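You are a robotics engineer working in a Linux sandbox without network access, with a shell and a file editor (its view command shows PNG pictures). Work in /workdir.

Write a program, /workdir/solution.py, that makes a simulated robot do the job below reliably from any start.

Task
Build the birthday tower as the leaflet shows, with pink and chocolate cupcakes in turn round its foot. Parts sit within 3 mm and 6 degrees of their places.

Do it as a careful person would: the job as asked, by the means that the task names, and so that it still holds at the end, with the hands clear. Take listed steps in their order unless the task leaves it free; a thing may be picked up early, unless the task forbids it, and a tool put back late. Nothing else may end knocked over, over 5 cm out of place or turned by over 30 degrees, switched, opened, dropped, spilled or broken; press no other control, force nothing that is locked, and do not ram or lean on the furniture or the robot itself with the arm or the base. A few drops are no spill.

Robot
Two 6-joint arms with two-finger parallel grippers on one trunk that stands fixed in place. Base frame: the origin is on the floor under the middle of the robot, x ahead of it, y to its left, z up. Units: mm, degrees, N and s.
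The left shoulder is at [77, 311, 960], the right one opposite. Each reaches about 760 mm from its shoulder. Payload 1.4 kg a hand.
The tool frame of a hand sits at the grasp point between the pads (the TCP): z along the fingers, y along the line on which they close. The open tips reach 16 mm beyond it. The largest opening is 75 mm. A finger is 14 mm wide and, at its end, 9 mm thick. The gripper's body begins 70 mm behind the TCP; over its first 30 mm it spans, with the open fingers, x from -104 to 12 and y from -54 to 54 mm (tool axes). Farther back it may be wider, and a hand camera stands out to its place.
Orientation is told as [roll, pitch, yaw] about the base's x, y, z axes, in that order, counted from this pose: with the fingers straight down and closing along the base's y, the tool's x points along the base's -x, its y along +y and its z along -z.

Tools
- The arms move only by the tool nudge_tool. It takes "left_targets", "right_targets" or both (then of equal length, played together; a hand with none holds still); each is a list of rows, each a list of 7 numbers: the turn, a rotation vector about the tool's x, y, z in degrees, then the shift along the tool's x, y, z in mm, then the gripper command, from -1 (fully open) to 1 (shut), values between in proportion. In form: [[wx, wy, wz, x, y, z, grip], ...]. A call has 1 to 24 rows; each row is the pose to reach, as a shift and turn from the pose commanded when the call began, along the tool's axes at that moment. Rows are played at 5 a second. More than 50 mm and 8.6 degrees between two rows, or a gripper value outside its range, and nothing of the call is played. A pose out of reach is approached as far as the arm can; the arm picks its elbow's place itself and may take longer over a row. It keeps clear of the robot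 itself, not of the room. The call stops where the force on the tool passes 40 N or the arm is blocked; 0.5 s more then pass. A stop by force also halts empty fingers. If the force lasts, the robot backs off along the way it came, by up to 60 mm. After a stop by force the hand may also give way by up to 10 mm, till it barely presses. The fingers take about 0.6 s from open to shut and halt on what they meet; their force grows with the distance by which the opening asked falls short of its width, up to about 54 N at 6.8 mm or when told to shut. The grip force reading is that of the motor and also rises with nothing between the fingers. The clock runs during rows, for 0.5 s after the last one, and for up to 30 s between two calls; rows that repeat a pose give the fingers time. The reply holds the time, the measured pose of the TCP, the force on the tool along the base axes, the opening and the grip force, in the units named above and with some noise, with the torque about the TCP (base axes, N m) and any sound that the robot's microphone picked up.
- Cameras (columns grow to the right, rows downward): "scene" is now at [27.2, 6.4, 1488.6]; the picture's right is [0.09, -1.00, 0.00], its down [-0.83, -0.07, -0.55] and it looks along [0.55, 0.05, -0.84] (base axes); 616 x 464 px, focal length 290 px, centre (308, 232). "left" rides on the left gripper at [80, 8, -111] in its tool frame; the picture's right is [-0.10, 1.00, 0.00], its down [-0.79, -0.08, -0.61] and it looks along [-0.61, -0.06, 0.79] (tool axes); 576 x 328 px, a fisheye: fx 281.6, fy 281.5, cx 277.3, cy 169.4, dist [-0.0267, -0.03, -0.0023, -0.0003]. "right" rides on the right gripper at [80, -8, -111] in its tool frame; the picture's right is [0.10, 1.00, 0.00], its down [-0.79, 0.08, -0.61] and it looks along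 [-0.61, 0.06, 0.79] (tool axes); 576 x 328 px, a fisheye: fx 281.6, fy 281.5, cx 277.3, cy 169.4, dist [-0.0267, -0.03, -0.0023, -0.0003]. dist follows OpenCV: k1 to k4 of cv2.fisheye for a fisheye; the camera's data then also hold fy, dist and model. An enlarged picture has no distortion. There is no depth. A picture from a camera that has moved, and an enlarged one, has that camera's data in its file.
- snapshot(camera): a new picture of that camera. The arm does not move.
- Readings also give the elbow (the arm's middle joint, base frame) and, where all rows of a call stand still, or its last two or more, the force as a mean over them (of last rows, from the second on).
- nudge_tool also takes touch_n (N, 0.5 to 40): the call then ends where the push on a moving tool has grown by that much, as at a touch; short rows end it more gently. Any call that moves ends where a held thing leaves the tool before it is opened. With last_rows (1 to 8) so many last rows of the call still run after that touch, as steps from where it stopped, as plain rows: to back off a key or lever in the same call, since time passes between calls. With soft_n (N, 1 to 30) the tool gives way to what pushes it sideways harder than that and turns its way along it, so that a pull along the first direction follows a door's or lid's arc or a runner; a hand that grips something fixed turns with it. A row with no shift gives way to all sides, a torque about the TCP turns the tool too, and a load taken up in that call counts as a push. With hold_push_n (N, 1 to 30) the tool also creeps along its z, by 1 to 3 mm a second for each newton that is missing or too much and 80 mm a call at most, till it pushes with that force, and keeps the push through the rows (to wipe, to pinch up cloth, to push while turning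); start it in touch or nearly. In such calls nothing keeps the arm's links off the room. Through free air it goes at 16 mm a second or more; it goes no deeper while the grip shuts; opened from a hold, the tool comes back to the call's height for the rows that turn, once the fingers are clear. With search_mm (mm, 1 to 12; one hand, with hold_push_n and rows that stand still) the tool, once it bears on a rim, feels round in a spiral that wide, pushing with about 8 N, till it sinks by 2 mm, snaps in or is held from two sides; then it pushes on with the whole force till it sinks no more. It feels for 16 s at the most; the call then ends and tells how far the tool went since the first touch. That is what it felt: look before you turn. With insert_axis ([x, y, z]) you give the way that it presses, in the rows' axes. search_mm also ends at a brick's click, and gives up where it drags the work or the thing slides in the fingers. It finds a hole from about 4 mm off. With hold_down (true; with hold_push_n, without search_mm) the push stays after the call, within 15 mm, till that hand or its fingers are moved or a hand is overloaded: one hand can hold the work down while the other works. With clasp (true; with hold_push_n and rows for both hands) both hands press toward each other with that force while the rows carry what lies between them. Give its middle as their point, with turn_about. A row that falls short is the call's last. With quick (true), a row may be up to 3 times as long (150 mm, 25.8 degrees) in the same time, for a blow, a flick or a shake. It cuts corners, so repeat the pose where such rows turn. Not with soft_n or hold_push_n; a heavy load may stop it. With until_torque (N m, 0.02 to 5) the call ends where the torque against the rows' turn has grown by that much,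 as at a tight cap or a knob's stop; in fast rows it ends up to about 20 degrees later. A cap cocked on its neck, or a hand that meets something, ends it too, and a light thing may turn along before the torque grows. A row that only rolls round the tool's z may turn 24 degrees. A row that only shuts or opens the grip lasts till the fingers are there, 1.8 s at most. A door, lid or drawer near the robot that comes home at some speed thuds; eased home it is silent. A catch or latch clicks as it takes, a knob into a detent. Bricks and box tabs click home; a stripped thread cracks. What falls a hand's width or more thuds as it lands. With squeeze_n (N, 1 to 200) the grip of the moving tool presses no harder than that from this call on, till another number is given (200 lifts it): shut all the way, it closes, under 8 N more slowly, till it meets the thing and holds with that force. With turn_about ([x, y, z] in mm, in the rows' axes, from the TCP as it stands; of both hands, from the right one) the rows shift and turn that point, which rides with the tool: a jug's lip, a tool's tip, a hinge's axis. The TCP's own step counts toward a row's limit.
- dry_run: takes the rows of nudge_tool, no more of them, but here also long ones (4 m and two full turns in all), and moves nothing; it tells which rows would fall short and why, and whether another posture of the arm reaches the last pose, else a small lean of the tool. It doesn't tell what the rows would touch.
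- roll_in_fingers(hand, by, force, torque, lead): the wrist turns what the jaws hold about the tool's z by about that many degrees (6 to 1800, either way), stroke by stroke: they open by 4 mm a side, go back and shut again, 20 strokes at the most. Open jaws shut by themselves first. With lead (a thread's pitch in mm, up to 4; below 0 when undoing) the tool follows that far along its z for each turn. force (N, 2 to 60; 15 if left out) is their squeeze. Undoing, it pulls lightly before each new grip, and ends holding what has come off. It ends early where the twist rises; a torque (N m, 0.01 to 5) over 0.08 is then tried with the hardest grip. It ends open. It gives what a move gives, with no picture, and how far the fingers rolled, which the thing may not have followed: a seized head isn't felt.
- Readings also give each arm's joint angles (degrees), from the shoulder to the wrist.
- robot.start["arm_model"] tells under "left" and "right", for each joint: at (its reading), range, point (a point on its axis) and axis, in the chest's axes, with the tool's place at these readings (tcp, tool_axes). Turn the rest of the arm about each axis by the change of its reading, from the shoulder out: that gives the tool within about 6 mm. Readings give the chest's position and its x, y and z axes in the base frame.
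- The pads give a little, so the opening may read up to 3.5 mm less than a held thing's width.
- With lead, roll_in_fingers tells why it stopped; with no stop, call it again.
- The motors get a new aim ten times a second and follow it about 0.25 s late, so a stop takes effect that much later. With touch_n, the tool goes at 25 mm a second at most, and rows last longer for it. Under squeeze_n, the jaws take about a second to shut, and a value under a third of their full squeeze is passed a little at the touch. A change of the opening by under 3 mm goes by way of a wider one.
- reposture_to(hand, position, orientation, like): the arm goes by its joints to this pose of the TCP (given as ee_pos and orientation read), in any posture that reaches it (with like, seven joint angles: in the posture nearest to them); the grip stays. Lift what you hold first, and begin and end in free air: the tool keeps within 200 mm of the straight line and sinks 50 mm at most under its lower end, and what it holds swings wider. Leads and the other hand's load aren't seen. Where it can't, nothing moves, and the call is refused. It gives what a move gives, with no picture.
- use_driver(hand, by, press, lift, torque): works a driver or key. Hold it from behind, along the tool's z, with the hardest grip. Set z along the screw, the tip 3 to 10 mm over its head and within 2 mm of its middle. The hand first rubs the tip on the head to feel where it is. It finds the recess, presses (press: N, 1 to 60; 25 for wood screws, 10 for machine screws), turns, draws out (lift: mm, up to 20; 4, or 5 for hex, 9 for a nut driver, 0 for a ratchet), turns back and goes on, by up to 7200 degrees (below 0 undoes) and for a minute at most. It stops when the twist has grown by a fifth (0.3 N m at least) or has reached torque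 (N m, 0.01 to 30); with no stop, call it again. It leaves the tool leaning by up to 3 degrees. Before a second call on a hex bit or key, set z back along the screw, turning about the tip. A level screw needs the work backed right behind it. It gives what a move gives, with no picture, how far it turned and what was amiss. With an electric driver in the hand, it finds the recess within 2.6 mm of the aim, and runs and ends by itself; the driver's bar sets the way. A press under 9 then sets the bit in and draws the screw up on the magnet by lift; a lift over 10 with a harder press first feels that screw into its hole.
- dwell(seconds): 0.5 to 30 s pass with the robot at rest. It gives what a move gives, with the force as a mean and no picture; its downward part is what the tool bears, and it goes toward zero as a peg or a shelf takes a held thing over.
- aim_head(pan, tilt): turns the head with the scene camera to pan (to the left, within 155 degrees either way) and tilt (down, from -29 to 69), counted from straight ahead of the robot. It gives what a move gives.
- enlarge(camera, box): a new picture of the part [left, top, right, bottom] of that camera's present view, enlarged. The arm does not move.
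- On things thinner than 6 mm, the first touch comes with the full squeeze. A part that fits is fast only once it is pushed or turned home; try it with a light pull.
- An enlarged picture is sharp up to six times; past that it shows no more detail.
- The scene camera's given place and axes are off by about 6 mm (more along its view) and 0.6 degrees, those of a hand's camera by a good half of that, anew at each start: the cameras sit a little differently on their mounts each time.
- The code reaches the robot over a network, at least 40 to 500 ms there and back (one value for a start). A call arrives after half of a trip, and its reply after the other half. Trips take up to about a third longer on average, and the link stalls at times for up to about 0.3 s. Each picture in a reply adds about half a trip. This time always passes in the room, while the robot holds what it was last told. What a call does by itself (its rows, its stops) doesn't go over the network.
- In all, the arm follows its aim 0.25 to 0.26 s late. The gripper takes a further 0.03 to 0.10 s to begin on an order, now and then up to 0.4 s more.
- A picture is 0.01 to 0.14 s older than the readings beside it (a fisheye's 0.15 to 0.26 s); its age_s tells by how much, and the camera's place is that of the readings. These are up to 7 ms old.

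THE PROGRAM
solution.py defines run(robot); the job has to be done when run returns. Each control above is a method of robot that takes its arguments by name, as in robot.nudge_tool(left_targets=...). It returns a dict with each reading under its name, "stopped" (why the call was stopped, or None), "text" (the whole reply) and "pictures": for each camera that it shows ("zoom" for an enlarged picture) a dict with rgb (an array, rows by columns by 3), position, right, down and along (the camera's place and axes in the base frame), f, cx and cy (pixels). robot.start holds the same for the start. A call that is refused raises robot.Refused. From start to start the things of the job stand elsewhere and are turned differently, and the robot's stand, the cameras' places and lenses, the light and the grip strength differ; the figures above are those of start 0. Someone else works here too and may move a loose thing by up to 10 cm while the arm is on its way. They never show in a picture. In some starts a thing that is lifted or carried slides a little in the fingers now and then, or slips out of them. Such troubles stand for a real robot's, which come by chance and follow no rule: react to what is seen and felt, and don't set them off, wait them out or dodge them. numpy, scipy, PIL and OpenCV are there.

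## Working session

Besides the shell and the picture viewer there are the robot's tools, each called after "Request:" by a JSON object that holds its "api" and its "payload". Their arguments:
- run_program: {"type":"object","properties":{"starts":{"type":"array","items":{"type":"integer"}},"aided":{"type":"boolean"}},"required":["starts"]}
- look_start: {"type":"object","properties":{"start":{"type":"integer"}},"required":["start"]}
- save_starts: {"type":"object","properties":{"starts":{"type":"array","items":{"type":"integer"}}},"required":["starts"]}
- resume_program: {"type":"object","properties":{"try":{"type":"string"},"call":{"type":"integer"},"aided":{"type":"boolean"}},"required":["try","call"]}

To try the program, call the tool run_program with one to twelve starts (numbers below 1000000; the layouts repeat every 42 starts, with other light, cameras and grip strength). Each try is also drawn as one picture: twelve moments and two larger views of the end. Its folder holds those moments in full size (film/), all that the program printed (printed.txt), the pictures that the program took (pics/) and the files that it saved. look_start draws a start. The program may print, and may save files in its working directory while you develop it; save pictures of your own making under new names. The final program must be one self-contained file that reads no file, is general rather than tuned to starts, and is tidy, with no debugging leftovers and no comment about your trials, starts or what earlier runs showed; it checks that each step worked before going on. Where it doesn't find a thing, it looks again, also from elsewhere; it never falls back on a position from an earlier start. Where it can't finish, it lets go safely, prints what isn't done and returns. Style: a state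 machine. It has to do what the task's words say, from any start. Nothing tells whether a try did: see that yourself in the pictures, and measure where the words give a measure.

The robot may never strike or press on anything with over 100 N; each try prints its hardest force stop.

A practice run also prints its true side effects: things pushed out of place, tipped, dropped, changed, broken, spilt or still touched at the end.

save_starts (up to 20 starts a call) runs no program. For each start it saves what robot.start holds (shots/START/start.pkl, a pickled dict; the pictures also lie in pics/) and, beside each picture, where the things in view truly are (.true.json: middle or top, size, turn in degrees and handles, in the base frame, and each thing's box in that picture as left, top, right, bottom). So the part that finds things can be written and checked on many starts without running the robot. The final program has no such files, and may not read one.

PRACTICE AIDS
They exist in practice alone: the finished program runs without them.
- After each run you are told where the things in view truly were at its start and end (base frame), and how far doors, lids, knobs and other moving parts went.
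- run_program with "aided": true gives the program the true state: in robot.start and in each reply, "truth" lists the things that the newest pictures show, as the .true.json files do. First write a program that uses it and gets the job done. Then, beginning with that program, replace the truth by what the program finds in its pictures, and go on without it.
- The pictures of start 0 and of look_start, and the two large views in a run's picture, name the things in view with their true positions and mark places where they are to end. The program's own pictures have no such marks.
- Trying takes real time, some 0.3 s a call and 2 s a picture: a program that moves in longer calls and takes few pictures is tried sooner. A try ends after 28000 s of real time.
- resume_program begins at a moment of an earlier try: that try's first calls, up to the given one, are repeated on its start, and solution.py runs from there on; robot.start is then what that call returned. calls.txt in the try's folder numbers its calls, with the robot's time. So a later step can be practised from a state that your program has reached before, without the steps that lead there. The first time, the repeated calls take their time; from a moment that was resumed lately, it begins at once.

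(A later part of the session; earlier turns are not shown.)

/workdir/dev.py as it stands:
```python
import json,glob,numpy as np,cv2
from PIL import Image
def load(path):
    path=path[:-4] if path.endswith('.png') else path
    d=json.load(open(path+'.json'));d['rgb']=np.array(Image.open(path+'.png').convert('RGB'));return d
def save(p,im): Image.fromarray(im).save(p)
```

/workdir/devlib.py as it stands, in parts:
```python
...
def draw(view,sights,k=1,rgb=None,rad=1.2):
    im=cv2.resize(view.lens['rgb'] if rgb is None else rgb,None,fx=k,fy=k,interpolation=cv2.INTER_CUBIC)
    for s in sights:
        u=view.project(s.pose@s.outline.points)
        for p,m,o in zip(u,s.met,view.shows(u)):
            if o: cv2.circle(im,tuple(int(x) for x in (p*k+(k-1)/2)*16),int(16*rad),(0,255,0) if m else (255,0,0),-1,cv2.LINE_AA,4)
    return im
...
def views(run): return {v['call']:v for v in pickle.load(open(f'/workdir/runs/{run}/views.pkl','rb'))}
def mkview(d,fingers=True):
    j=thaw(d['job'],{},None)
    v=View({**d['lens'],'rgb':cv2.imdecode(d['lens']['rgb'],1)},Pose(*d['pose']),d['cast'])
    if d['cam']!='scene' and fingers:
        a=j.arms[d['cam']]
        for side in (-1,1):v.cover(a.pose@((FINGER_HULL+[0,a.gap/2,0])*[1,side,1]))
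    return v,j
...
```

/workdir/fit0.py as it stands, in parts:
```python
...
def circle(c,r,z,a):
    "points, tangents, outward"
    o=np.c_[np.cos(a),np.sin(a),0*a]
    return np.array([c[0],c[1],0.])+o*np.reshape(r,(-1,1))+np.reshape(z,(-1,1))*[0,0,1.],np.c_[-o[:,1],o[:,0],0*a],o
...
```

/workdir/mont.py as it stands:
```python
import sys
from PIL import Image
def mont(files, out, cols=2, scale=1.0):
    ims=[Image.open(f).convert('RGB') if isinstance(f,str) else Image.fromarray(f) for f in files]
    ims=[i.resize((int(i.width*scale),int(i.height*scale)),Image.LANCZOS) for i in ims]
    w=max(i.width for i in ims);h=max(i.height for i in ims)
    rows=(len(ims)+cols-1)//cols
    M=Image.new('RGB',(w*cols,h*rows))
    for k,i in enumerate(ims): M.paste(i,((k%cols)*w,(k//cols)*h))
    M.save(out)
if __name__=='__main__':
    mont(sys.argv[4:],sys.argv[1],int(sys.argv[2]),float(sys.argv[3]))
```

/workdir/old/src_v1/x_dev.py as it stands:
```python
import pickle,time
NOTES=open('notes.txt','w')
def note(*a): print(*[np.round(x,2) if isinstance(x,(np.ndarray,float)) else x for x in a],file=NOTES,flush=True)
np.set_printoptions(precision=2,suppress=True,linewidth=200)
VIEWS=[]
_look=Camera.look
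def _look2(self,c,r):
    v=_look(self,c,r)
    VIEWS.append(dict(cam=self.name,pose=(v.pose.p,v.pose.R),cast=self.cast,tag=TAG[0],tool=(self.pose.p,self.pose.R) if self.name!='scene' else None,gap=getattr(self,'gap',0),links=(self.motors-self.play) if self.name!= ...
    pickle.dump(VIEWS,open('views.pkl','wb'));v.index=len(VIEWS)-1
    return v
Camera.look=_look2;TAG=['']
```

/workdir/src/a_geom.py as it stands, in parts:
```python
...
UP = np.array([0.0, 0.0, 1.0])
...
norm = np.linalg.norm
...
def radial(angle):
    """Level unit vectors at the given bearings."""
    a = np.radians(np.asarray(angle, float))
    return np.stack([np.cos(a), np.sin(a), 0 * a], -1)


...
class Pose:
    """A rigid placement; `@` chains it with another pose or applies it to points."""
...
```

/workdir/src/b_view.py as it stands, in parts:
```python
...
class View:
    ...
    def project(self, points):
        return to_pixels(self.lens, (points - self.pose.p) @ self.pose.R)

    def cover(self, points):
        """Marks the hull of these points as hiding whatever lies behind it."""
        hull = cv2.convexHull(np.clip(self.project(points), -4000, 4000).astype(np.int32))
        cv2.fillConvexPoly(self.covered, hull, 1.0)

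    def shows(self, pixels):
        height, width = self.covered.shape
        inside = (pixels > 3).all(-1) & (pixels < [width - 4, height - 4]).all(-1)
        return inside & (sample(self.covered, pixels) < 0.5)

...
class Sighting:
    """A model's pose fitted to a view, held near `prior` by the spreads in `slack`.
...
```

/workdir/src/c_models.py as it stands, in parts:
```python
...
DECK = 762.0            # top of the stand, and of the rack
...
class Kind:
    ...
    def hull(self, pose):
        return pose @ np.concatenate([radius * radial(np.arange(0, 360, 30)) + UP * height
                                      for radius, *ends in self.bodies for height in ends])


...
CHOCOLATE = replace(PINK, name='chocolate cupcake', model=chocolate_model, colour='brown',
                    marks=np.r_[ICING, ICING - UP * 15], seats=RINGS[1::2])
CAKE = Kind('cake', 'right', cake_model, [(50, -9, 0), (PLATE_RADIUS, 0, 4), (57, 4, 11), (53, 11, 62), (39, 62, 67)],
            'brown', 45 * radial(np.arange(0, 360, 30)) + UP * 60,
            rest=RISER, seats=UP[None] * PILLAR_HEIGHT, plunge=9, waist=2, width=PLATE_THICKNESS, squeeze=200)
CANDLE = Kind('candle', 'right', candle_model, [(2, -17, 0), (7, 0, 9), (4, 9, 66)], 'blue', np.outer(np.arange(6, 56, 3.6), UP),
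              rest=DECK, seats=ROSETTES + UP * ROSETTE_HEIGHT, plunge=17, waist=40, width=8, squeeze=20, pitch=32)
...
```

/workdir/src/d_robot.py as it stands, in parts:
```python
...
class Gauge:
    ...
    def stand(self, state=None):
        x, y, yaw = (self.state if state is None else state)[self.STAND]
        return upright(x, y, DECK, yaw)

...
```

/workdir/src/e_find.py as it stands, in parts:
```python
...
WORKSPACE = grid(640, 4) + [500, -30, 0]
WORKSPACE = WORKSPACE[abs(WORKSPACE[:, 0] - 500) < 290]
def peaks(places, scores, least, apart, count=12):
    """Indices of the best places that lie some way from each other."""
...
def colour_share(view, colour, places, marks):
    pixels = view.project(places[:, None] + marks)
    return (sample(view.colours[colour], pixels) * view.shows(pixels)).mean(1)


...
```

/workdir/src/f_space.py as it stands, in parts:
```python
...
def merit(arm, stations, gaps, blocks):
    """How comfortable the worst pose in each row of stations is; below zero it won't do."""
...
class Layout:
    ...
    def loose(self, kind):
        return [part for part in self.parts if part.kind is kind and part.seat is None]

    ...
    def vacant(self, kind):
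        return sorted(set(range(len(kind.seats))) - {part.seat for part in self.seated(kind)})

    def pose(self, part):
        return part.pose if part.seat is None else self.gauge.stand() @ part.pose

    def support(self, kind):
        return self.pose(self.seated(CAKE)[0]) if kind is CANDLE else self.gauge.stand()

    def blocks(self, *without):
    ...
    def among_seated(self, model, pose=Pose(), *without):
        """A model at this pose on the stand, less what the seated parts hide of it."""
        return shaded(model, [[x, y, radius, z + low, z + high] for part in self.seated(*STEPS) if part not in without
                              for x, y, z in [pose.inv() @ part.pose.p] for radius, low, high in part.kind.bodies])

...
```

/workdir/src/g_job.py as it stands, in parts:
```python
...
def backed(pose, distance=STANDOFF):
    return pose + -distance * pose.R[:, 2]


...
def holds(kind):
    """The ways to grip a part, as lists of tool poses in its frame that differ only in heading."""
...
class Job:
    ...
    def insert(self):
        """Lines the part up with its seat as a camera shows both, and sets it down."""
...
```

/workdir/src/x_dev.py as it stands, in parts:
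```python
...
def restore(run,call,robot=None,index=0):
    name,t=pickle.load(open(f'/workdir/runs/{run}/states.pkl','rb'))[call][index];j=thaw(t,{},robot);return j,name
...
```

View /workdir/start0/pics/000_scene.png

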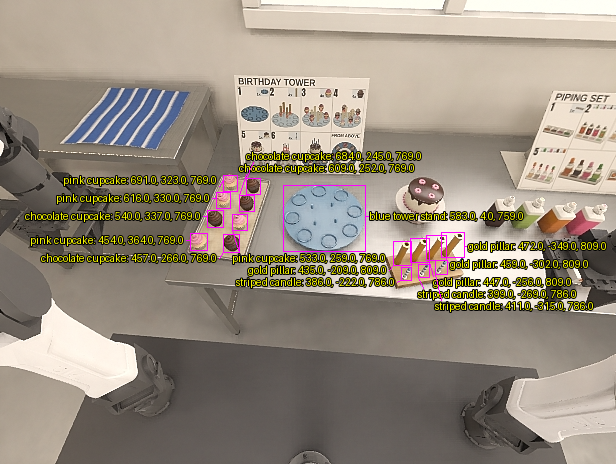

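```bash
cd /workdir && export OMP_NUM_THREADS=1 && for s in 0 1 3 10 12; do echo == $s; grep -n -E "SETBACK|survey|trouble" runs/031_start$s/notes.txt | cut -c1-230 | head -30; done
```

```text
== 0
1:0 0 STATE survey
2:10 4 survey stand 0.96 [570.79   6.18  -1.79  -0.05   0.45  12.47]
3:10 4 survey pillar 4 (1.0, array([ 443., -254.,  762.])) (1.0, array([ 456., -300.,  762.])) (0.99, array([ 431., -208.,  762.])) (0.97, array([ 469., -347.,  762.]))
4:10 4 survey pink cupcake 4 (0.8, array([525., 262., 744.])) (0.79, array([445., 367., 744.])) (0.76, array([684., 327., 744.])) (0.69, array([608., 333., 744.]))
5:10 4 survey chocolate cupcake 4 (1.0, array([450., 269., 744.])) (1.0, array([678., 250., 744.])) (1.0, array([532., 340., 744.])) (0.98, array([602., 256., 744.]))
6:10 4 survey cake 1 (0.86, array([ 633., -288.,  784.]))
7:10 4 survey candle 4 (0.79, array([ 382., -221.,  762.])) (0.77, array([ 395., -267.,  762.])) (0.76, array([ 408., -314.,  762.])) (0.76, array([ 420., -360.,  762.]))
24:36 75 STATE survey
25:44 82 survey stand 0.97 [-0.03  0.01  0.05 -0.    0.01 -0.01]
26:44 82 survey pillar 4 (1.0, array([ 445., -255.,  762.])) (1.0, array([ 458., -301.,  762.])) (0.99, array([ 433., -208.,  762.])) (0.97, array([ 471., -347.,  762.]))
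27:44 82 survey pink cupcake 4 (0.87, array([528., 261., 744.])) (0.83, array([448., 366., 744.])) (0.8, array([687., 327., 744.])) (0.73, array([611., 332., 744.]))
28:44 82 survey chocolate cupcake 4 (1.0, array([680., 249., 744.])) (1.0, array([452., 268., 744.])) (1.0, array([535., 339., 744.])) (0.95, array([604., 255., 744.]))
29:44 82 survey cake 1 (0.86, array([ 635., -289.,  784.]))
30:44 82 survey candle 4 (0.79, array([ 384., -222.,  762.])) (0.77, array([ 410., -314.,  762.])) (0.77, array([ 397., -268.,  762.])) (0.76, array([ 422., -361.,  762.]))
214:285 497 SETBACK the chocolate cupcake is not where it was
216:287 500 STATE survey
217:295 505 survey stand 0.99 [ 0.59 -0.99  0.13  0.02  0.08 -0.06]
218:295 505 survey pillar 0
219:295 505 survey pink cupcake 0
220:295 505 survey chocolate cupcake 4 (1.0, array([681., 249., 744.])) (1.0, array([536., 340., 744.])) (0.97, array([605., 255., 744.])) (0.95, array([465., 339., 744.]))
221:295 505 survey cake 1 (0.85, array([ 635., -289.,  784.]))
222:295 505 survey candle 4 (0.79, array([ 397., -267.,  762.])) (0.77, array([ 384., -220.,  762.])) (0.76, array([ 410., -313.,  762.]))
223:295 505 SETBACK a candle is not to be seen
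225:295 505 STATE survey
226:301 505 survey stand 0.99 [ 0.05 -0.08  0.07  0.01  0.06 -0.  ]
227:301 505 survey pillar 0
228:301 505 survey pink cupcake 0
229:301 505 survey chocolate cupcake 4 (1.0, array([681., 249., 744.])) (1.0, array([536., 339., 744.])) (0.98, array([465., 339., 744.])) (0.95, array([605., 255., 744.]))
230:301 505 survey cake 1 (0.85, array([ 635., -289.,  785.]))
231:301 505 survey candle 4 (0.8, array([ 384., -220.,  762.])) (0.77, array([ 410., -313.,  762.])) (0.77, array([ 397., -267.,  762.]))
== 1
1:0 0 STATE survey
2:10 5 survey stand 0.98 [375.74 -46.47  -3.53  -0.15   0.03 -13.43]
3:10 5 survey pillar 4 (0.84, array([ 367., -261.,  762.])) (0.83, array([ 358., -308.,  762.])) (0.77, array([ 341., -402.,  762.])) (0.75, array([ 350., -355.,  762.]))
4:10 5 survey pink cupcake 4 (0.83, array([555., 288., 744.])) (0.8, array([475., 275., 744.])) (0.79, array([394., 201., 744.])) (0.77, array([322., 286., 744.]))
5:10 5 survey chocolate cupcake 4 (0.97, array([547., 193., 744.])) (0.97, array([399., 280., 744.])) (0.95, array([318., 207., 744.])) (0.95, array([464., 172., 744.]))
6:10 5 survey cake 1 (0.82, array([ 541., -321.,  785.]))
7:10 5 survey candle 4 (0.8, array([ 318., -252.,  762.])) (0.79, array([ 300., -346.,  762.])) (0.76, array([ 292., -393.,  762.])) (0.74, array([ 309., -299.,  762.]))
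24:35 82 STATE survey
25:44 90 survey stand 0.99 [-0.07  0.01  0.17 -0.07  0.04 -0.03]
26:44 90 survey pillar 4 (0.88, array([ 361., -262.,  762.])) (0.84, array([ 352., -309.,  762.])) (0.81, array([ 336., -403.,  762.])) (0.76, array([ 344., -356.,  762.]))
27:44 90 survey pink cupcake 4 (0.83, array([545., 289., 744.])) (0.8, array([465., 275., 744.])) (0.76, array([384., 201., 744.])) (0.76, array([312., 285., 744.]))
28:44 90 survey chocolate cupcake 4 (0.97, array([389., 280., 744.])) (0.95, array([537., 194., 744.])) (0.93, array([309., 206., 744.])) (0.91, array([455., 172., 744.]))
29:44 90 survey cake 1 (0.83, array([ 535., -321.,  785.]))
30:44 90 survey candle 4 (0.8, array([ 311., -253.,  762.])) (0.79, array([ 295., -347.,  762.])) (0.76, array([ 286., -395.,  762.])) (0.74, array([ 303., -300.,  762.]))
113:143 282 trouble out of reach [ 41.22 -27.56 -53.63   0.46  -4.01  -4.36] 8 [  5.22 -20.88 163.63   4.1  100.16  15.26]
114:143 282 SETBACK the left arm was held up: out of reach
116:145 285 STATE survey
118:146 286 trouble out of reach [-27.74 242.99 162.2   -6.69  16.84  29.41] 15 [  2.01 -33.1  159.17  20.39  98.69  13.87]
119:146 286 SETBACK the left arm was held up: out of reach
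122:148 288 STATE survey
124:149 289 trouble out of reach [-38.78 194.29 177.78  -5.4   14.23  26.46] 12 [ -8.25 -30.2  155.19  23.54  94.05   7.88]
125:149 289 SETBACK the left arm was held up: out of reach
128:151 291 STATE survey
129:159 295 survey stand 0.96 [ 0.15  0.11  0.5   0.03  0.1  -0.  ]
130:159 295 survey pillar 0
131:159 295 survey pink cupcake 4 (0.83, array([545., 289., 744.])) (0.81, array([384., 201., 744.])) (0.8, array([465., 275., 744.])) (0.74, array([312., 284., 744.]))
132:159 295 survey chocolate cupcake 4 (0.98, array([389., 280., 744.])) (0.97, array([308., 206., 744.])) (0.95, array([537., 194., 744.])) (0.93, array([454., 172., 744.]))
133:159 295 survey cake 1 (0.85, array([ 536., -321.,  784.]))
134:159 295 survey candle 4 (0.81, array([ 295., -348.,  762.])) (0.8, array([ 312., -253.,  762.])) (0.77, array([ 287., -395.,  762.])) (0.74, array([ 303., -300.,  762.]))
332:400 729 SETBACK the stand is not where it was
== 3
1:0 0 STATE survey
2:10 5 survey stand 0.96 [498.4  -87.35  -8.34  -0.27   0.13  -3.36]
3:10 5 survey pillar 4 (0.97, array([ 399., -441.,  762.])) (0.92, array([ 405., -345.,  762.])) (0.89, array([ 402., -393.,  762.])) (0.84, array([ 409., -297.,  762.]))
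4:10 5 survey pink cupcake 4 (0.8, array([378., 232., 744.])) (0.74, array([639., 247., 744.])) (0.73, array([556., 226., 744.])) (0.63, array([486., 141., 744.]))
5:10 5 survey chocolate cupcake 4 (1.0, array([480., 220., 744.])) (0.98, array([411., 135., 744.])) (0.91, array([642., 131., 744.])) (0.9, array([564., 123., 744.]))
6:10 5 survey cake 1 (0.85, array([ 524., -382.,  785.]))
7:10 5 survey candle 4 (0.81, array([ 358., -294.,  762.])) (0.8, array([ 352., -390.,  762.])) (0.77, array([ 355., -342.,  762.])) (0.77, array([ 349., -438.,  762.]))
24:36 93 STATE survey
25:45 102 survey stand 0.96 [-0.08 -0.    0.06  0.01  0.02  0.01]
26:45 102 survey pillar 4 (0.93, array([ 392., -441.,  762.])) (0.91, array([ 399., -346.,  762.])) (0.89, array([ 395., -393.,  762.])) (0.84, array([ 403., -298.,  762.]))
27:45 102 survey pink cupcake 4 (0.84, array([378., 232., 744.])) (0.79, array([639., 244., 744.])) (0.77, array([555., 224., 744.])) (0.71, array([485., 140., 744.]))
28:45 102 survey chocolate cupcake 4 (1.0, array([410., 135., 744.])) (1.0, array([479., 219., 744.])) (0.97, array([641., 128., 744.])) (0.91, array([563., 121., 744.]))
29:45 102 survey cake 1 (0.87, array([ 518., -384.,  785.]))
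30:45 102 survey candle 4 (0.81, array([ 353., -294.,  762.])) (0.77, array([ 349., -342.,  762.])) (0.77, array([ 345., -390.,  762.])) (0.77, array([ 342., -437.,  762.]))
277:328 676 SETBACK no grip on a chocolate cupcake has room
279:330 681 STATE survey
280:339 689 survey stand 0.99 [-0.52 -0.85  0.16  0.06  0.01  0.02]
281:339 689 survey pillar 0
282:339 689 survey pink cupcake 0
283:339 689 survey chocolate cupcake 1 (1.0, array([642., 127., 744.]))
284:339 689 survey cake 1 (0.88, array([ 518., -383.,  785.]))
285:339 689 survey candle 4 (0.8, array([ 353., -293.,  762.]))
286:339 689 SETBACK a candle is not to be seen
288:339 689 STATE survey
289:345 689 survey stand 0.98 [-0.07 -0.05  0.11  0.07  0.    0.04]
290:345 689 survey pillar 0
291:345 689 survey pink cupcake 0
292:345 689 survey chocolate cupcake 1 (1.0, array([642., 127., 744.]))
293:345 689 survey cake 1 (0.89, array([ 518., -383.,  785.]))
294:345 689 survey candle 4 (0.79, array([ 353., -293.,  762.]))
== 10
1:0 0 STATE survey
2:10 4 survey stand 0.91 [483.33  87.73  -2.36  -0.27  -0.    -5.39]
3:10 4 survey pillar 4 (0.91, array([ 404., -180.,  762.])) (0.88, array([ 393., -226.,  762.])) (0.85, array([ 382., -273.,  762.])) (0.83, array([ 416., -133.,  762.]))
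4:10 4 survey pink cupcake 4 (0.87, array([627., 429., 744.])) (0.84, array([551., 425., 744.])) (0.83, array([397., 418., 744.])) (0.8, array([478., 343., 744.]))
5:10 4 survey chocolate cupcake 4 (0.98, array([388., 332., 744.])) (0.98, array([554., 347., 744.])) (0.98, array([631., 351., 744.])) (0.95, array([474., 421., 744.]))
6:10 4 survey cake 1 (0.89, array([ 543., -146.,  785.]))
7:10 4 survey candle 4 (0.76, array([ 367., -121.,  762.])) (0.76, array([ 355., -168.,  762.])) (0.76, array([ 344., -215.,  762.])) (0.73, array([ 333., -261.,  762.]))
24:36 90 STATE survey
25:45 98 survey stand 0.9 [ 0.01  0.02 -0.09 -0.03 -0.02 -0.02]
26:45 98 survey pillar 4 (0.89, array([ 400., -217.,  762.])) (0.88, array([ 411., -170.,  762.])) (0.84, array([ 389., -264.,  762.])) (0.8, array([ 421., -123.,  762.]))
27:45 98 survey pink cupcake 4 (0.86, array([624., 442., 744.])) (0.84, array([548., 437., 744.])) (0.83, array([395., 427., 744.])) (0.81, array([477., 353., 744.]))
28:45 98 survey chocolate cupcake 4 (0.98, array([386., 341., 744.])) (0.98, array([553., 359., 744.])) (0.98, array([629., 364., 744.])) (0.95, array([472., 432., 744.]))
29:45 98 survey cake 1 (0.9, array([ 549., -135.,  784.]))
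30:45 98 survey candle 4 (0.77, array([ 372., -113.,  762.])) (0.77, array([ 341., -253.,  762.])) (0.76, array([ 351., -206.,  762.])) (0.76, array([ 362., -159.,  762.]))
314:370 700 trouble out of reach [ 36.94   6.57 -36.91   1.01  -1.6   -0.41] 24 [  7.99 -11.75 159.61  -3.08  90.28   2.53]
315:370 700 SETBACK the right arm was held up: out of reach
317:372 703 STATE survey
318:380 707 survey stand 1.0 [  0.34   0.15  -0.55   0.06  -0.05 -44.89]
319:380 707 survey pillar 0
320:380 707 survey pink cupcake 0
321:380 707 survey chocolate cupcake 0
322:380 707 survey cake 0
323:380 707 survey candle 4
324:380 707 SETBACK a candle is not to be seen
326:380 707 STATE survey
327:386 707 survey stand 1.0 [ 0.18  0.03 -0.39  0.02 -0.05  0.01]
328:386 707 survey pillar 0
329:386 707 survey pink cupcake 0
330:386 707 survey chocolate cupcake 0
331:386 707 survey cake 0
== 12
1:0 0 STATE survey
2:10 4 survey stand 0.9 [515.62   1.92  -1.43  -0.31   0.1   -3.26]
3:10 4 survey pillar 4 (1.0, array([ 434., -361.,  762.])) (0.96, array([ 455., -318.,  762.])) (0.92, array([ 477., -275.,  762.])) (0.84, array([ 498., -232.,  762.]))
4:10 4 survey pink cupcake 4 (0.87, array([495., 211., 744.])) (0.83, array([650., 285., 744.])) (0.83, array([574., 301., 744.])) (0.79, array([406., 304., 744.]))
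5:10 4 survey chocolate cupcake 4 (1.0, array([497., 289., 744.])) (0.98, array([419., 214., 744.])) (0.97, array([647., 207., 744.])) (0.86, array([568., 184., 744.]))
6:10 4 survey cake 1 (0.87, array([ 657., -289.,  784.]))
7:10 4 survey candle 4 (0.8, array([ 410., -296.,  762.])) (0.8, array([ 431., -253.,  762.])) (0.8, array([ 452., -210.,  762.])) (0.77, array([ 389., -339.,  762.]))
24:35 82 STATE survey
25:44 91 survey stand 0.91 [-0.13 -0.02  0.18  0.04  0.06  0.01]
26:44 91 survey pillar 4 (1.0, array([ 429., -358.,  762.])) (0.96, array([ 450., -315.,  762.])) (0.92, array([ 471., -271.,  762.])) (0.85, array([ 492., -228.,  762.]))
27:44 91 survey pink cupcake 4 (0.84, array([642., 289., 744.])) (0.83, array([566., 305., 744.])) (0.79, array([487., 214., 744.])) (0.76, array([398., 307., 744.]))
28:44 91 survey chocolate cupcake 4 (1.0, array([489., 293., 744.])) (0.98, array([411., 217., 744.])) (0.97, array([639., 211., 744.])) (0.81, array([561., 188., 744.]))
29:44 91 survey cake 1 (0.87, array([ 651., -284.,  784.]))
30:44 91 survey candle 4 (0.81, array([ 383., -336.,  762.])) (0.8, array([ 446., -206.,  762.])) (0.79, array([ 404., -293.,  762.])) (0.79, array([ 425., -250.,  762.]))
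220:295 526 SETBACK the pink cupcake does not go into its seat
222:296 528 STATE survey
223:304 535 survey stand 0.93 [ 0.12 -0.42  0.41 -0.02  0.07 -0.01]
224:304 535 survey pillar 0
225:304 535 survey pink cupcake 0
226:304 535 survey chocolate cupcake 4 (1.0, array([489., 294., 744.])) (0.98, array([411., 217., 744.])) (0.97, array([640., 212., 744.])) (0.86, array([561., 188., 744.]))
227:304 535 survey cake 1 (0.89, array([ 651., -284.,  784.]))
228:304 535 survey candle 4 (0.81, array([ 426., -250.,  762.])) (0.8, array([ 447., -207.,  762.]))
229:304 535 SETBACK a candle is not to be seen
231:305 562 STATE survey
232:311 562 survey stand 0.93 [-0.12 -0.07  0.35 -0.04  0.05 -0.02]
233:311 562 survey pillar 0
234:311 562 survey pink cupcake 0
235:311 562 survey chocolate cupcake 4 (1.0, array([490., 294., 744.])) (0.98, array([411., 217., 744.])) (0.97, array([640., 212., 744.])) (0.84, array([561., 188., 744.])) (0.53, array([ 593., -523.,  744.]))
236:311 562 survey cake 1 (0.89, array([ 651., -284.,  784.]))
237:311 562 survey candle 4 (0.8, array([ 426., -250.,  762.])) (0.8, array([ 447., -207.,  762.])) (0.8, array([ 405., -293.,  762.]))
```

```bash
cd /workdir && export OMP_NUM_THREADS=1 && cat > tmp/c1.py <<'E'
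import sys;sys.path.insert(0,'/workdir')
from devlib import *
ims=[]
for run,c in (('031_start3',339),('031_start10',380),('031_start0',295),('031_start12',304)):
    V=views(run);d=V[c];v,j=mkview(d)
    P=np.array([p.pose.p for p in j.layout.loose(CANDLE)] or [[340,-250,762]])
    im=v.lens['rgb'].copy()
    places=WORKSPACE+UP*DECK
    scores = colour_share(v, 'blue', places, CANDLE.marks)
    places, scores = places[scores > 0.2], scores[scores > 0.2]
    scores -= colour_share(v,'blue', places, CANDLE.middle + (1.5 * CANDLE.radius + 8) * radial(np.arange(0, 360, 30)))
    pk=peaks(places,scores,0.15,12)
    print(run,[(places[i][:2].tolist(),round(float(scores[i]),2)) for i in pk])
    for i in pk:cv2.circle(im,tuple(int(x) for x in v.project(places[i])),6,(255,0,0),-1)
    ims.append(cv2.resize(im,None,fx=.5,fy=.5))
cv2.imwrite('tmp/o.png',np.vstack([np.hstack(ims[:2]),np.hstack(ims[2:])])[...,::-1])
E
python tmp/c1.py
```

```text
031_start3 [([736.0, -38.0], 0.79), ([364.0, 26.0], 0.75), ([732.0, -58.0], 0.71), ([324.0, -142.0], 0.68), ([348.0, 18.0], 0.68), ([356.0, -298.0], 0.68), ([464.0, -170.0], 0.67), ([352.0, -346.0], 0.66), ([436.0, -138.0], 0.66), ([488.0, -70.0], 0.64), ([488.0, 10.0], 0.63), ([452.0, -146.0], 0.62)]
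031_start10 [([396.0, 186.0], 0.9), ([384.0, 182.0], 0.8), ([332.0, 138.0], 0.75), ([452.0, -38.0], 0.73), ([752.0, 22.0], 0.73), ([508.0, -2.0], 0.73), ([452.0, 178.0], 0.69), ([424.0, 146.0], 0.68), ([412.0, 138.0], 0.67), ([344.0, 150.0], 0.67), ([372.0, 174.0], 0.66), ([444.0, 2.0], 0.65)]
031_start0 [([376.0, 78.0], 0.75), ([492.0, 62.0], 0.71), ([788.0, 50.0], 0.7), ([476.0, -26.0], 0.69), ([504.0, 102.0], 0.66), ([392.0, 94.0], 0.64), ([512.0, 26.0], 0.64), ([464.0, -26.0], 0.63), ([400.0, -270.0], 0.62), ([416.0, -318.0], 0.61), ([564.0, -14.0], 0.6), ([536.0, -74.0], 0.6)]
031_start12 [([428.0, 122.0], 0.89), ([416.0, 118.0], 0.83), ([560.0, -2.0], 0.78), ([468.0, -106.0], 0.77), ([548.0, -2.0], 0.75), ([732.0, 22.0], 0.69), ([432.0, -254.0], 0.67), ([536.0, -2.0], 0.67), ([452.0, -210.0], 0.67), ([408.0, -298.0], 0.64), ([728.0, 46.0], 0.63), ([476.0, -58.0], 0.61)]
```

View /workdir/tmp/o.png

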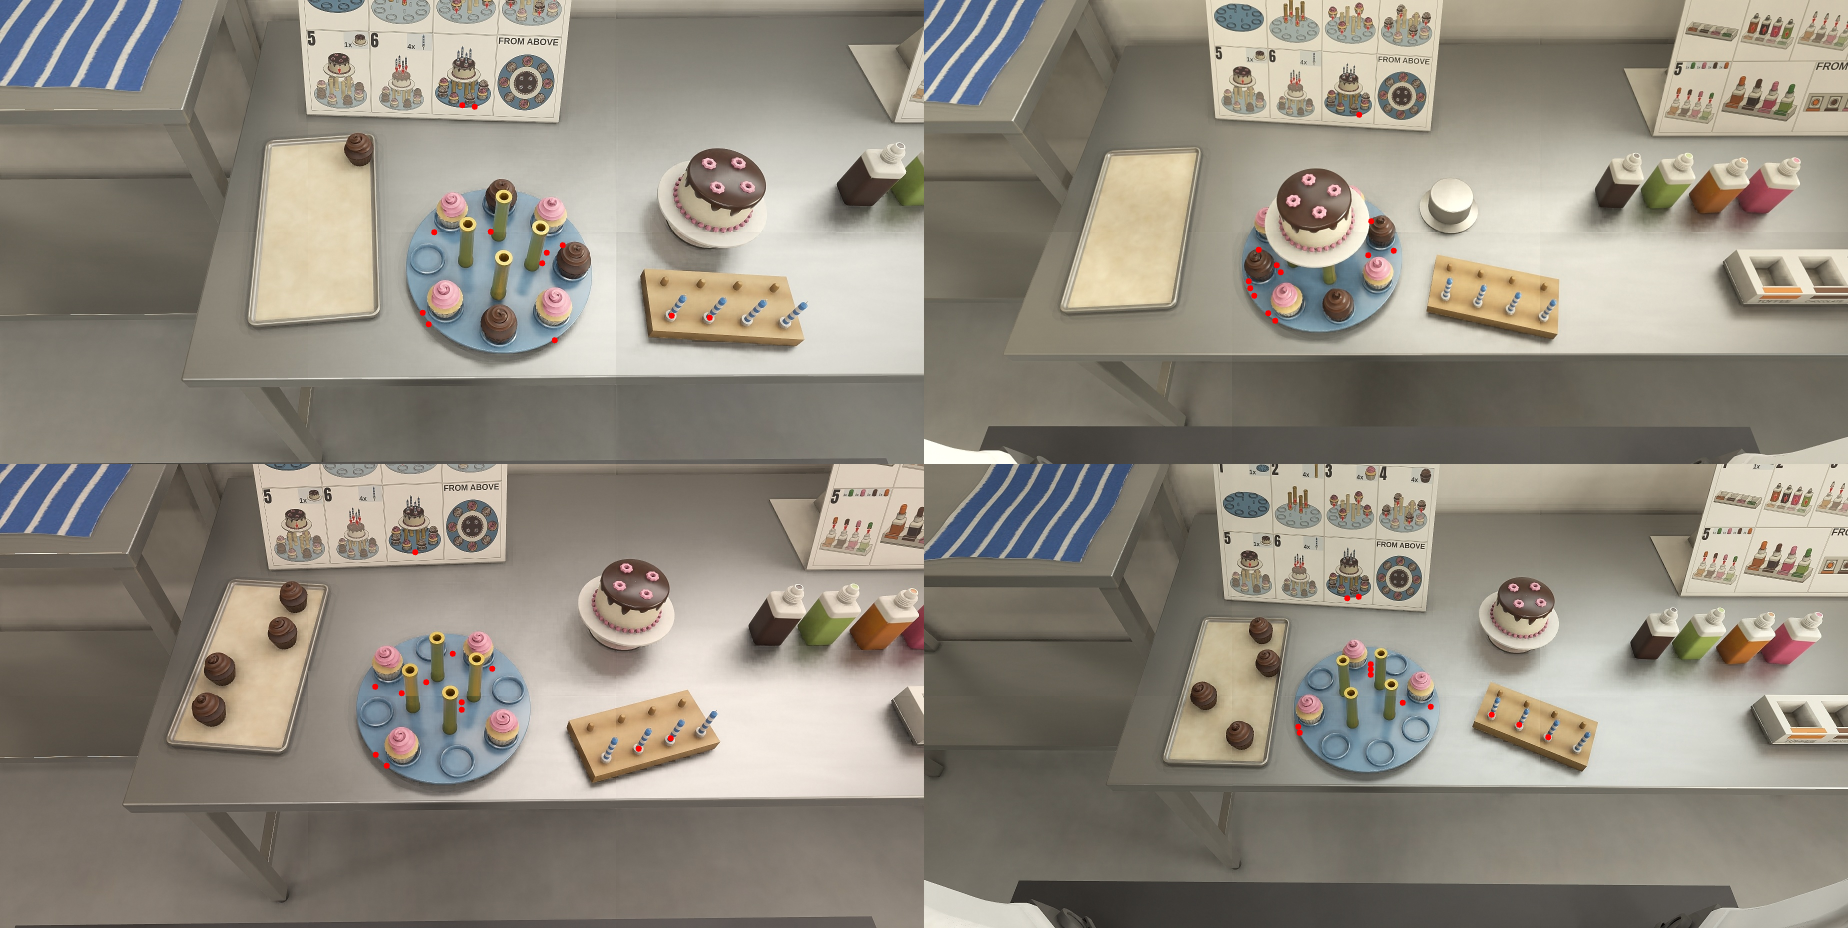

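```bash
cd /workdir && export OMP_NUM_THREADS=1 && cat > tmp/c2.py <<'E'
import sys;sys.path.insert(0,'/workdir')
from devlib import *
S=pickle.load(open('runs/031_start3/states.pkl','rb'));print([(k,[n for n,_ in v]) for k,v in S.items() if k>300])
j,n=restore('031_start3',328,None,0);print(n)
L=j.layout;arm=j.arms['left'];kind=CHOCOLATE;part=L.loose(kind)[0];print(part.pose.p,L.gauge.stand().p,L.fixtures['leaflet'])
B=L.blocks(part)
for fam in holds(kind):
    tools=[part.pose@h for h in fam]
    w=merit(arm,[[t,backed(t),t+UP*17] for t in tools],kind.gaps,B)
    w2=merit(arm,[[t,backed(t),t+UP*17] for t in tools],kind.gaps,B[:1])
    tg=L.support(kind)@Pose(kind.seats[L.vacant(kind)[0]])
    w3=merit(arm,[[t,backed(t),t+UP*17] for t in [tg@h for h in fam]],kind.gaps,L.blocks())
    print(w.max().round(1),w.argmax()*9,w2.max().round(1),w2.argmax()*9,w3.max().round(1),w3.argmax()*9)
E
python tmp/c2.py; sed -n 318,340p runs/031_start1/notes.txt | cut -c1-200;  grep -n -B12 -A6 "slipped" runs/031_start9/notes.txt | cut -c1-200 | head -60
```

```text
[(311, ['choose', 'fetch']), (318, ['carry']), (319, ['insert']), (324, ['release']), (328, ['choose', 'recover']), (330, ['survey']), (339, ['recover', 'survey']), (345, ['recover', 'survey']), (351, ['recover', 'survey'])]
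choose
[640.8  127.95 744.  ] [436.93 -76.96 762.  ] [[np.float64(713.7543209761848), 0, np.float64(1.0), np.float64(0.0), 50, 150, 0, 740.0, 1000]]
-46.7 351 -46.7 351 7.0 225
-29.2 351 -29.2 351 6.7 225
-1.0 0 1.6 351 7.4 225
-4.6 27 8.0 0 7.5 225
-3.8 36 8.0 0 7.6 207
-6.0 0 8.0 0 7.8 198
-0.7 0 8.0 0 8.0 207
384 695 grip (0.8387096774193549, 1.3196008704052247) (0.896551724137931, 1.8930223918492857)
384 695 STATE release
388 700 placed 0.96 [ 1.52  0.23  0.9  -0.3   0.47  0.01]
388 700 STATE choose
391 708 cake plan 5.97 -36.99 [-0.   -0.91 -0.42]
391 708 STATE fetch_cake
395 715 part 0.81 [-0.84 -0.28  1.03  0.04 -0.32  0.  ]
396 718   settle 0 [ 0.36  0.04 -0.1 ] [ 0.36  0.04 -0.1 ] [ 0.05 -0.17 -0.02]
397 720 closing 4.8 [ 9.41 -0.5  14.42 -1.67 -2.28  0.13]
398 722 lifted 4.9 [-2.75 -1.68 50.1  -0.29  1.01 -0.05] [ 0.04 -0.18 -0.28  0.13 -0.01 -0.2 ]
398 722 STATE carry
399 729 STATE insert
400 729 above 0.85 [-7.64 -1.93 -0.    1.28 -0.1   2.62]
400 729 stand scene 0.28 [-0.89 -1.16  1.72  1.26 -0.62  0.63]
400 729 SETBACK the stand is not where it was
400 729 STATE recover
401 731 STATE survey
409 738 survey stand 0.96 [-0.09 -1.22 -0.47  0.05 -0.03  0.03]
409 738 survey pillar 0
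409 738 survey pink cupcake 0
409 738 survey chocolate cupcake 0
409 738 survey cake 0
409 738 survey candle 4
```

```bash
cd /workdir && export OMP_NUM_THREADS=1 && grep -n -B14 -A6 "SETBACK" runs/031_start9/notes.txt | cut -c1-200 | head -50; cat > tmp/c3.py <<'E'
import sys;sys.path.insert(0,'/workdir')
from devlib import *
V=views('031_start1');d=V[400];v,j=mkview(d);a=j.arm
v.cover(CAKE.hull(a.pose@j.held))
model=j.layout.among_seated(stand_model)
s=Sighting(v,model,j.gauge.stand(),[30,30,30,6,6,10]);print(s.share,len(s.met),v.shows(s.outline.pixels).sum(),s.met.sum())
im=draw(v,[s],2,rad=2)
im[cv2.resize(v.covered,None,fx=2,fy=2)>.5]//=2
cv2.imwrite('tmp/o.png',im[...,::-1])
E
python tmp/c3.py
```

```text
297-394 689 grip (0.9375, 0.1257478994681378) (0.8, -1.0765877431308581)
298-394 689 STATE release
299-398 693 placed 0.72 [ 0.8  -3.25  1.14  0.2   0.25 -0.09]
300-398 693 STATE choose
301-400 700 cake plan 5.6 18.05 [-0.   -0.87 -0.5 ]
302-400 700 STATE fetch_cake
303-404 709 part 0.71 [-0.88  1.25 -0.81 -0.02 -0.06  0.16]
304-406 714   settle 1 [ 1.07  2.07 -0.98] [ 0.35  0.23 -0.94] [-0.01  0.03 -0.49]
305-407 715 closing 4.7 [ 4.99  6.58  7.54  0.03 -1.4   2.56]
306-408 718 lifted 4.6 [-7.3   1.83 45.72  0.52  2.34  0.19] [ 0.06 -0.15 -0.4  -0.01  0.15 -0.29]
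307-408 718 STATE carry
308-409 722 TEXT stopped in row 13 (right hand): the held thing left the tool; the commanded pose is now the measured one
309-409 722 STOPPED stopped in row 13 (right hand): the held thing left the tool; the commanded pose is now the measured one
310-409 722 trouble stopped in row 13 (right hand): the held thing left the tool; the commanded pose is now the measured one [-50.56 190.7  -40.2    0.28 -11.7  -18.78] 23 [ 27.95  41.52 108.83 -42.24
311:409 722 SETBACK the right arm was held up: stopped in row 13 (right hand): the held thing left the tool; the commanded pose is now the measured one
312-409 722 STATE recover
313-411 725 STATE survey
314-420 733 survey stand 0.87 [-0.71 -1.37  0.79 -0.12  0.06 -0.14]
315-420 733 survey pillar 0
316-420 733 survey pink cupcake 0
317-420 733 survey chocolate cupcake 0
318-420 733 survey cake 1
319:420 733 SETBACK a cake is not to be seen
320-420 733 STATE recover
321-420 733 STATE survey
322-426 733 survey stand 0.88 [-0.32 -0.12  0.62 -0.12  0.05 -0.04]
323-426 733 survey pillar 0
324-426 733 survey pink cupcake 0
325-426 733 survey chocolate cupcake 0
326-426 733 survey cake 1
327:426 733 SETBACK a cake is not to be seen
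328-426 733 STATE recover
329-426 733 STATE survey
330-432 733 survey stand 0.87 [-0.29 -0.07  0.53 -0.11  0.04 -0.04]
331-432 733 survey pillar 0
332-432 733 survey pink cupcake 0
333-432 733 survey chocolate cupcake 0
334-432 733 survey cake 1
335:432 733 SETBACK a cake is not to be seen
336-432 733 STATE recover
337-432 733 STATE survey
338-438 733 survey stand 0.86 [-0.24 -0.05  0.44 -0.09  0.03 -0.04]
339-438 733 survey pillar 0
340-438 733 survey pink cupcake 0
341-438 733 survey chocolate cupcake 0
342-438 733 survey cake 1
343:438 733 SETBACK a cake is not to be seen
344-438 733 real 1235.76 cpu 179.95
0.27205882352941174 165 136 37
```

View /workdir/tmp/o.png

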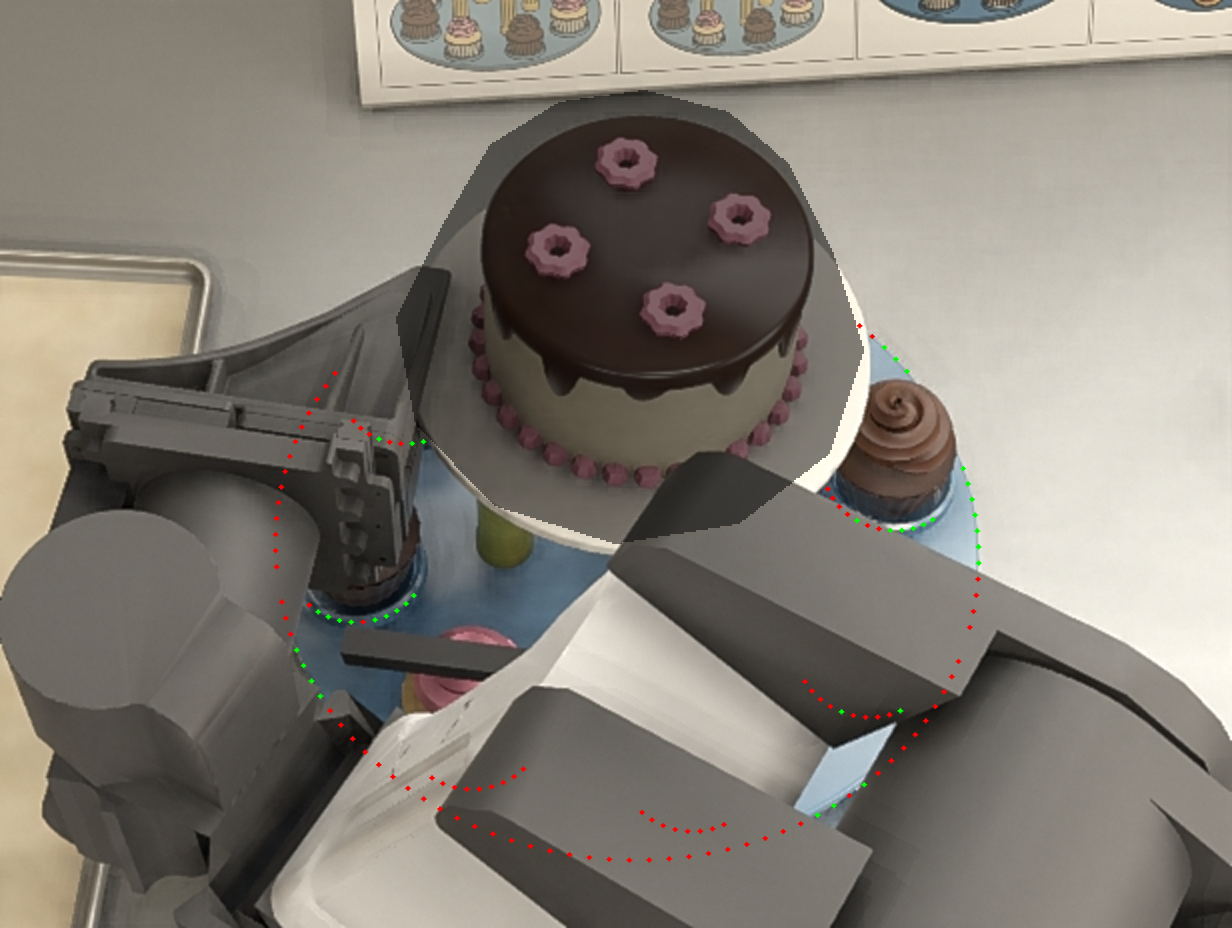

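```bash
cd /workdir && cat src/x_t.py; grep -n -E "settle|STATE fetch|plan" runs/031_start12/notes.txt | sed -n 20,60p | cut -c1-150; cat > tmp/se.py <<'E'
import sys,re,numpy as np
R=[]
for d in sys.argv[1:]:
    st=''
    for l in open(d+'/notes.txt'):
        w=l.split()
        if len(w)>3 and w[2]=='STATE':st=w[3]
        if len(w)>3 and w[2]=='settle':
            a=[np.array(x.split(),float) for x in re.findall(r'\[([^\]]*)\]',l)]
            R.append((st,int(w[3]),np.linalg.norm(a[0]),np.linalg.norm(a[1][:2]),abs(a[1][2]),np.linalg.norm(a[2])))
for st in ('fetch','insert','turn','fetch_cake'):
    A=np.array([r[1:] for r in R if r[0]==st])
    if len(A):print(st,len(A),'calls',A[:,0].mean().round(2),np.bincount(A[:,0].astype(int)),*[(n,np.percentile(A[:,k],[50,90,99,100]).round(1).tolist()) for k,n in ((1,'first'),(2,'xy'),(3,'z'),(4,'ang'))])
E
python tmp/se.py runs/031_*
```

```text
def experiment(job):
    a=job.arms['left'];job.arm=a;rng=np.random.default_rng(1);LOG=[]
    a.rehome(Pose([500,311,950],lean(0,25)))
    f=Arm.follow
    J=lambda:np.array(job.robot.last['left_joint angles'])[[0,1,3,4,5,6]]
    def follow(self,path,free=True):
        q0=self.joints();m0=self.motors.copy();j0=J();f(self,path,free);q1=self.joints();p1=self.pose.p;m1=self.motors.copy();j1=J();r1=self.reading
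        r=job.robot.dwell(seconds=1.0);self.read(r)
        LOG.append(dict(want=path[-1]-q0,m0=m0,m1=m1,m2=self.motors.copy(),j0=j0,j1=j1,j2=J(),aim=self.kinematics.joints(self.command),r1=(r1.p,r1.R),r2=(self.reading.p,self.reading.R),n=len(path),text=r['text']))
    Arm.follow=follow
    for i in range(14):
        g=Pose([rng.uniform(590,640) if i<8 else rng.uniform(400,550),rng.uniform(250,350),830],lean(rng.uniform(-10,10),25))
        a.move(backed(g));a.move(backed(g,12),g,speed=70);a.settle(g,tolerance=0.7)
    pickle.dump(LOG,open('log.pkl','wb'))
111:154 302   settle 0 [0.25 0.54 0.29] [0.25 0.54 0.29] [0.31 0.02 0.27]
119:161 318   settle 1 [-1.07 -1.42  0.47] [ 0.05 -0.48  0.49] [-0.13 -0.04  0.02]
125:167 324 plan pink cupcake [486.69 214.43 744.  ] 1 6.46 35.0
126:167 324 STATE fetch
128:174 338   settle 2 [-1.02  0.68 -0.77] [-0.06  0.85 -0.36] [ 0.24 -0.13  0.37]
136:184 352   settle 5 [-0.23  0.12 -1.83] [-0.16 -0.11  0.48] [-0.09 -0.37 -0.5 ]
145:195 366   settle 1 [-2.87  0.11 -9.42] [-0.63  0.07 -0.72] [-0.02 -0.31  0.26]
153:206 387   settle 1 [ 0.2   1.46 -8.3 ] [-0.48  0.81 -1.17] [ 0.02 -0.01  0.15]
158:213 399 plan pink cupcake [565.79 305.01 744.  ] 3 6.46 35.0
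159:213 399 STATE fetch
161:219 412   settle 2 [-2.25  1.   -1.48] [-0.44  0.16 -0.88] [ 0.15 -0.11  0.08]
169:225 424   settle 1 [ 1.28 -1.05 -0.25] [0.4  0.14 0.68] [ 0.03  0.13 -0.02]
178:239 443   settle 4 [-0.14  1.1  -7.86] [-1.02  0.95 -0.83] [ 0.08 -0.41 -0.07]
183:245 451 plan pink cupcake [641.64 289.21 744.  ] 0 5.6 25.0
184:245 451 STATE fetch
186:256 470   settle 7 [ 1.79 -1.77  0.99] [ 2.59 -0.11  4.66] [ 0.3  -0.86  0.58]
194:266 490   settle 4 [ 1.01  1.4  -1.2 ] [-0.18 -0.02 -0.18] [-0.17  0.14 -0.69]
200:274 499   settle 4 [-1.19  0.31 -1.96] [-0.16 -0.44  0.33] [ 0.01 -0.16 -0.56]
206:282 510   settle 4 [-3.02  1.85 -4.61] [ 0.08 -0.2  -0.62] [-0.29 -0.34 -0.34]
212:287 516   settle 1 [-0.79  1.36 -2.67] [-0.1   0.13  1.1 ] [-0.29  0.1   0.49]
218:293 523   settle 2 [ 0.51  1.14 -1.39] [ 0.11 -0.04 -0.57] [-0.21  0.07 -0.28]
fetch 147 calls 1.21 [49 54 23 14  3  2  0  2] ('first', [1.7, 3.0, 4.7, 5.9]) ('xy', [0.7, 1.0, 1.9, 3.2]) ('z', [0.5, 1.1, 2.8, 4.7]) ('ang', [0.4, 0.7, 1.0, 1.1])
insert 164 calls 2.86 [11 50 27 24 14 12  5 21] ('first', [1.8, 3.2, 6.4, 7.8]) ('xy', [0.4, 0.7, 2.9, 7.7]) ('z', [0.4, 0.9, 2.9, 8.9]) ('ang', [0.4, 0.8, 1.2, 1.3])
turn 72 calls 2.89 [ 0 21 27  4  3  4  2 11] ('first', [8.2, 9.9, 12.2, 13.9]) ('xy', [0.8, 1.4, 2.3, 2.6]) ('z', [0.9, 1.7, 2.9, 4.4]) ('ang', [0.4, 0.8, 1.0, 1.1])
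fetch_cake 8 calls 0.38 [5 3] ('first', [1.3, 2.1, 2.5, 2.5]) ('xy', [0.7, 0.9, 1.0, 1.0]) ('z', [0.6, 1.0, 1.1, 1.1]) ('ang', [0.3, 0.4, 0.5, 0.5])
```

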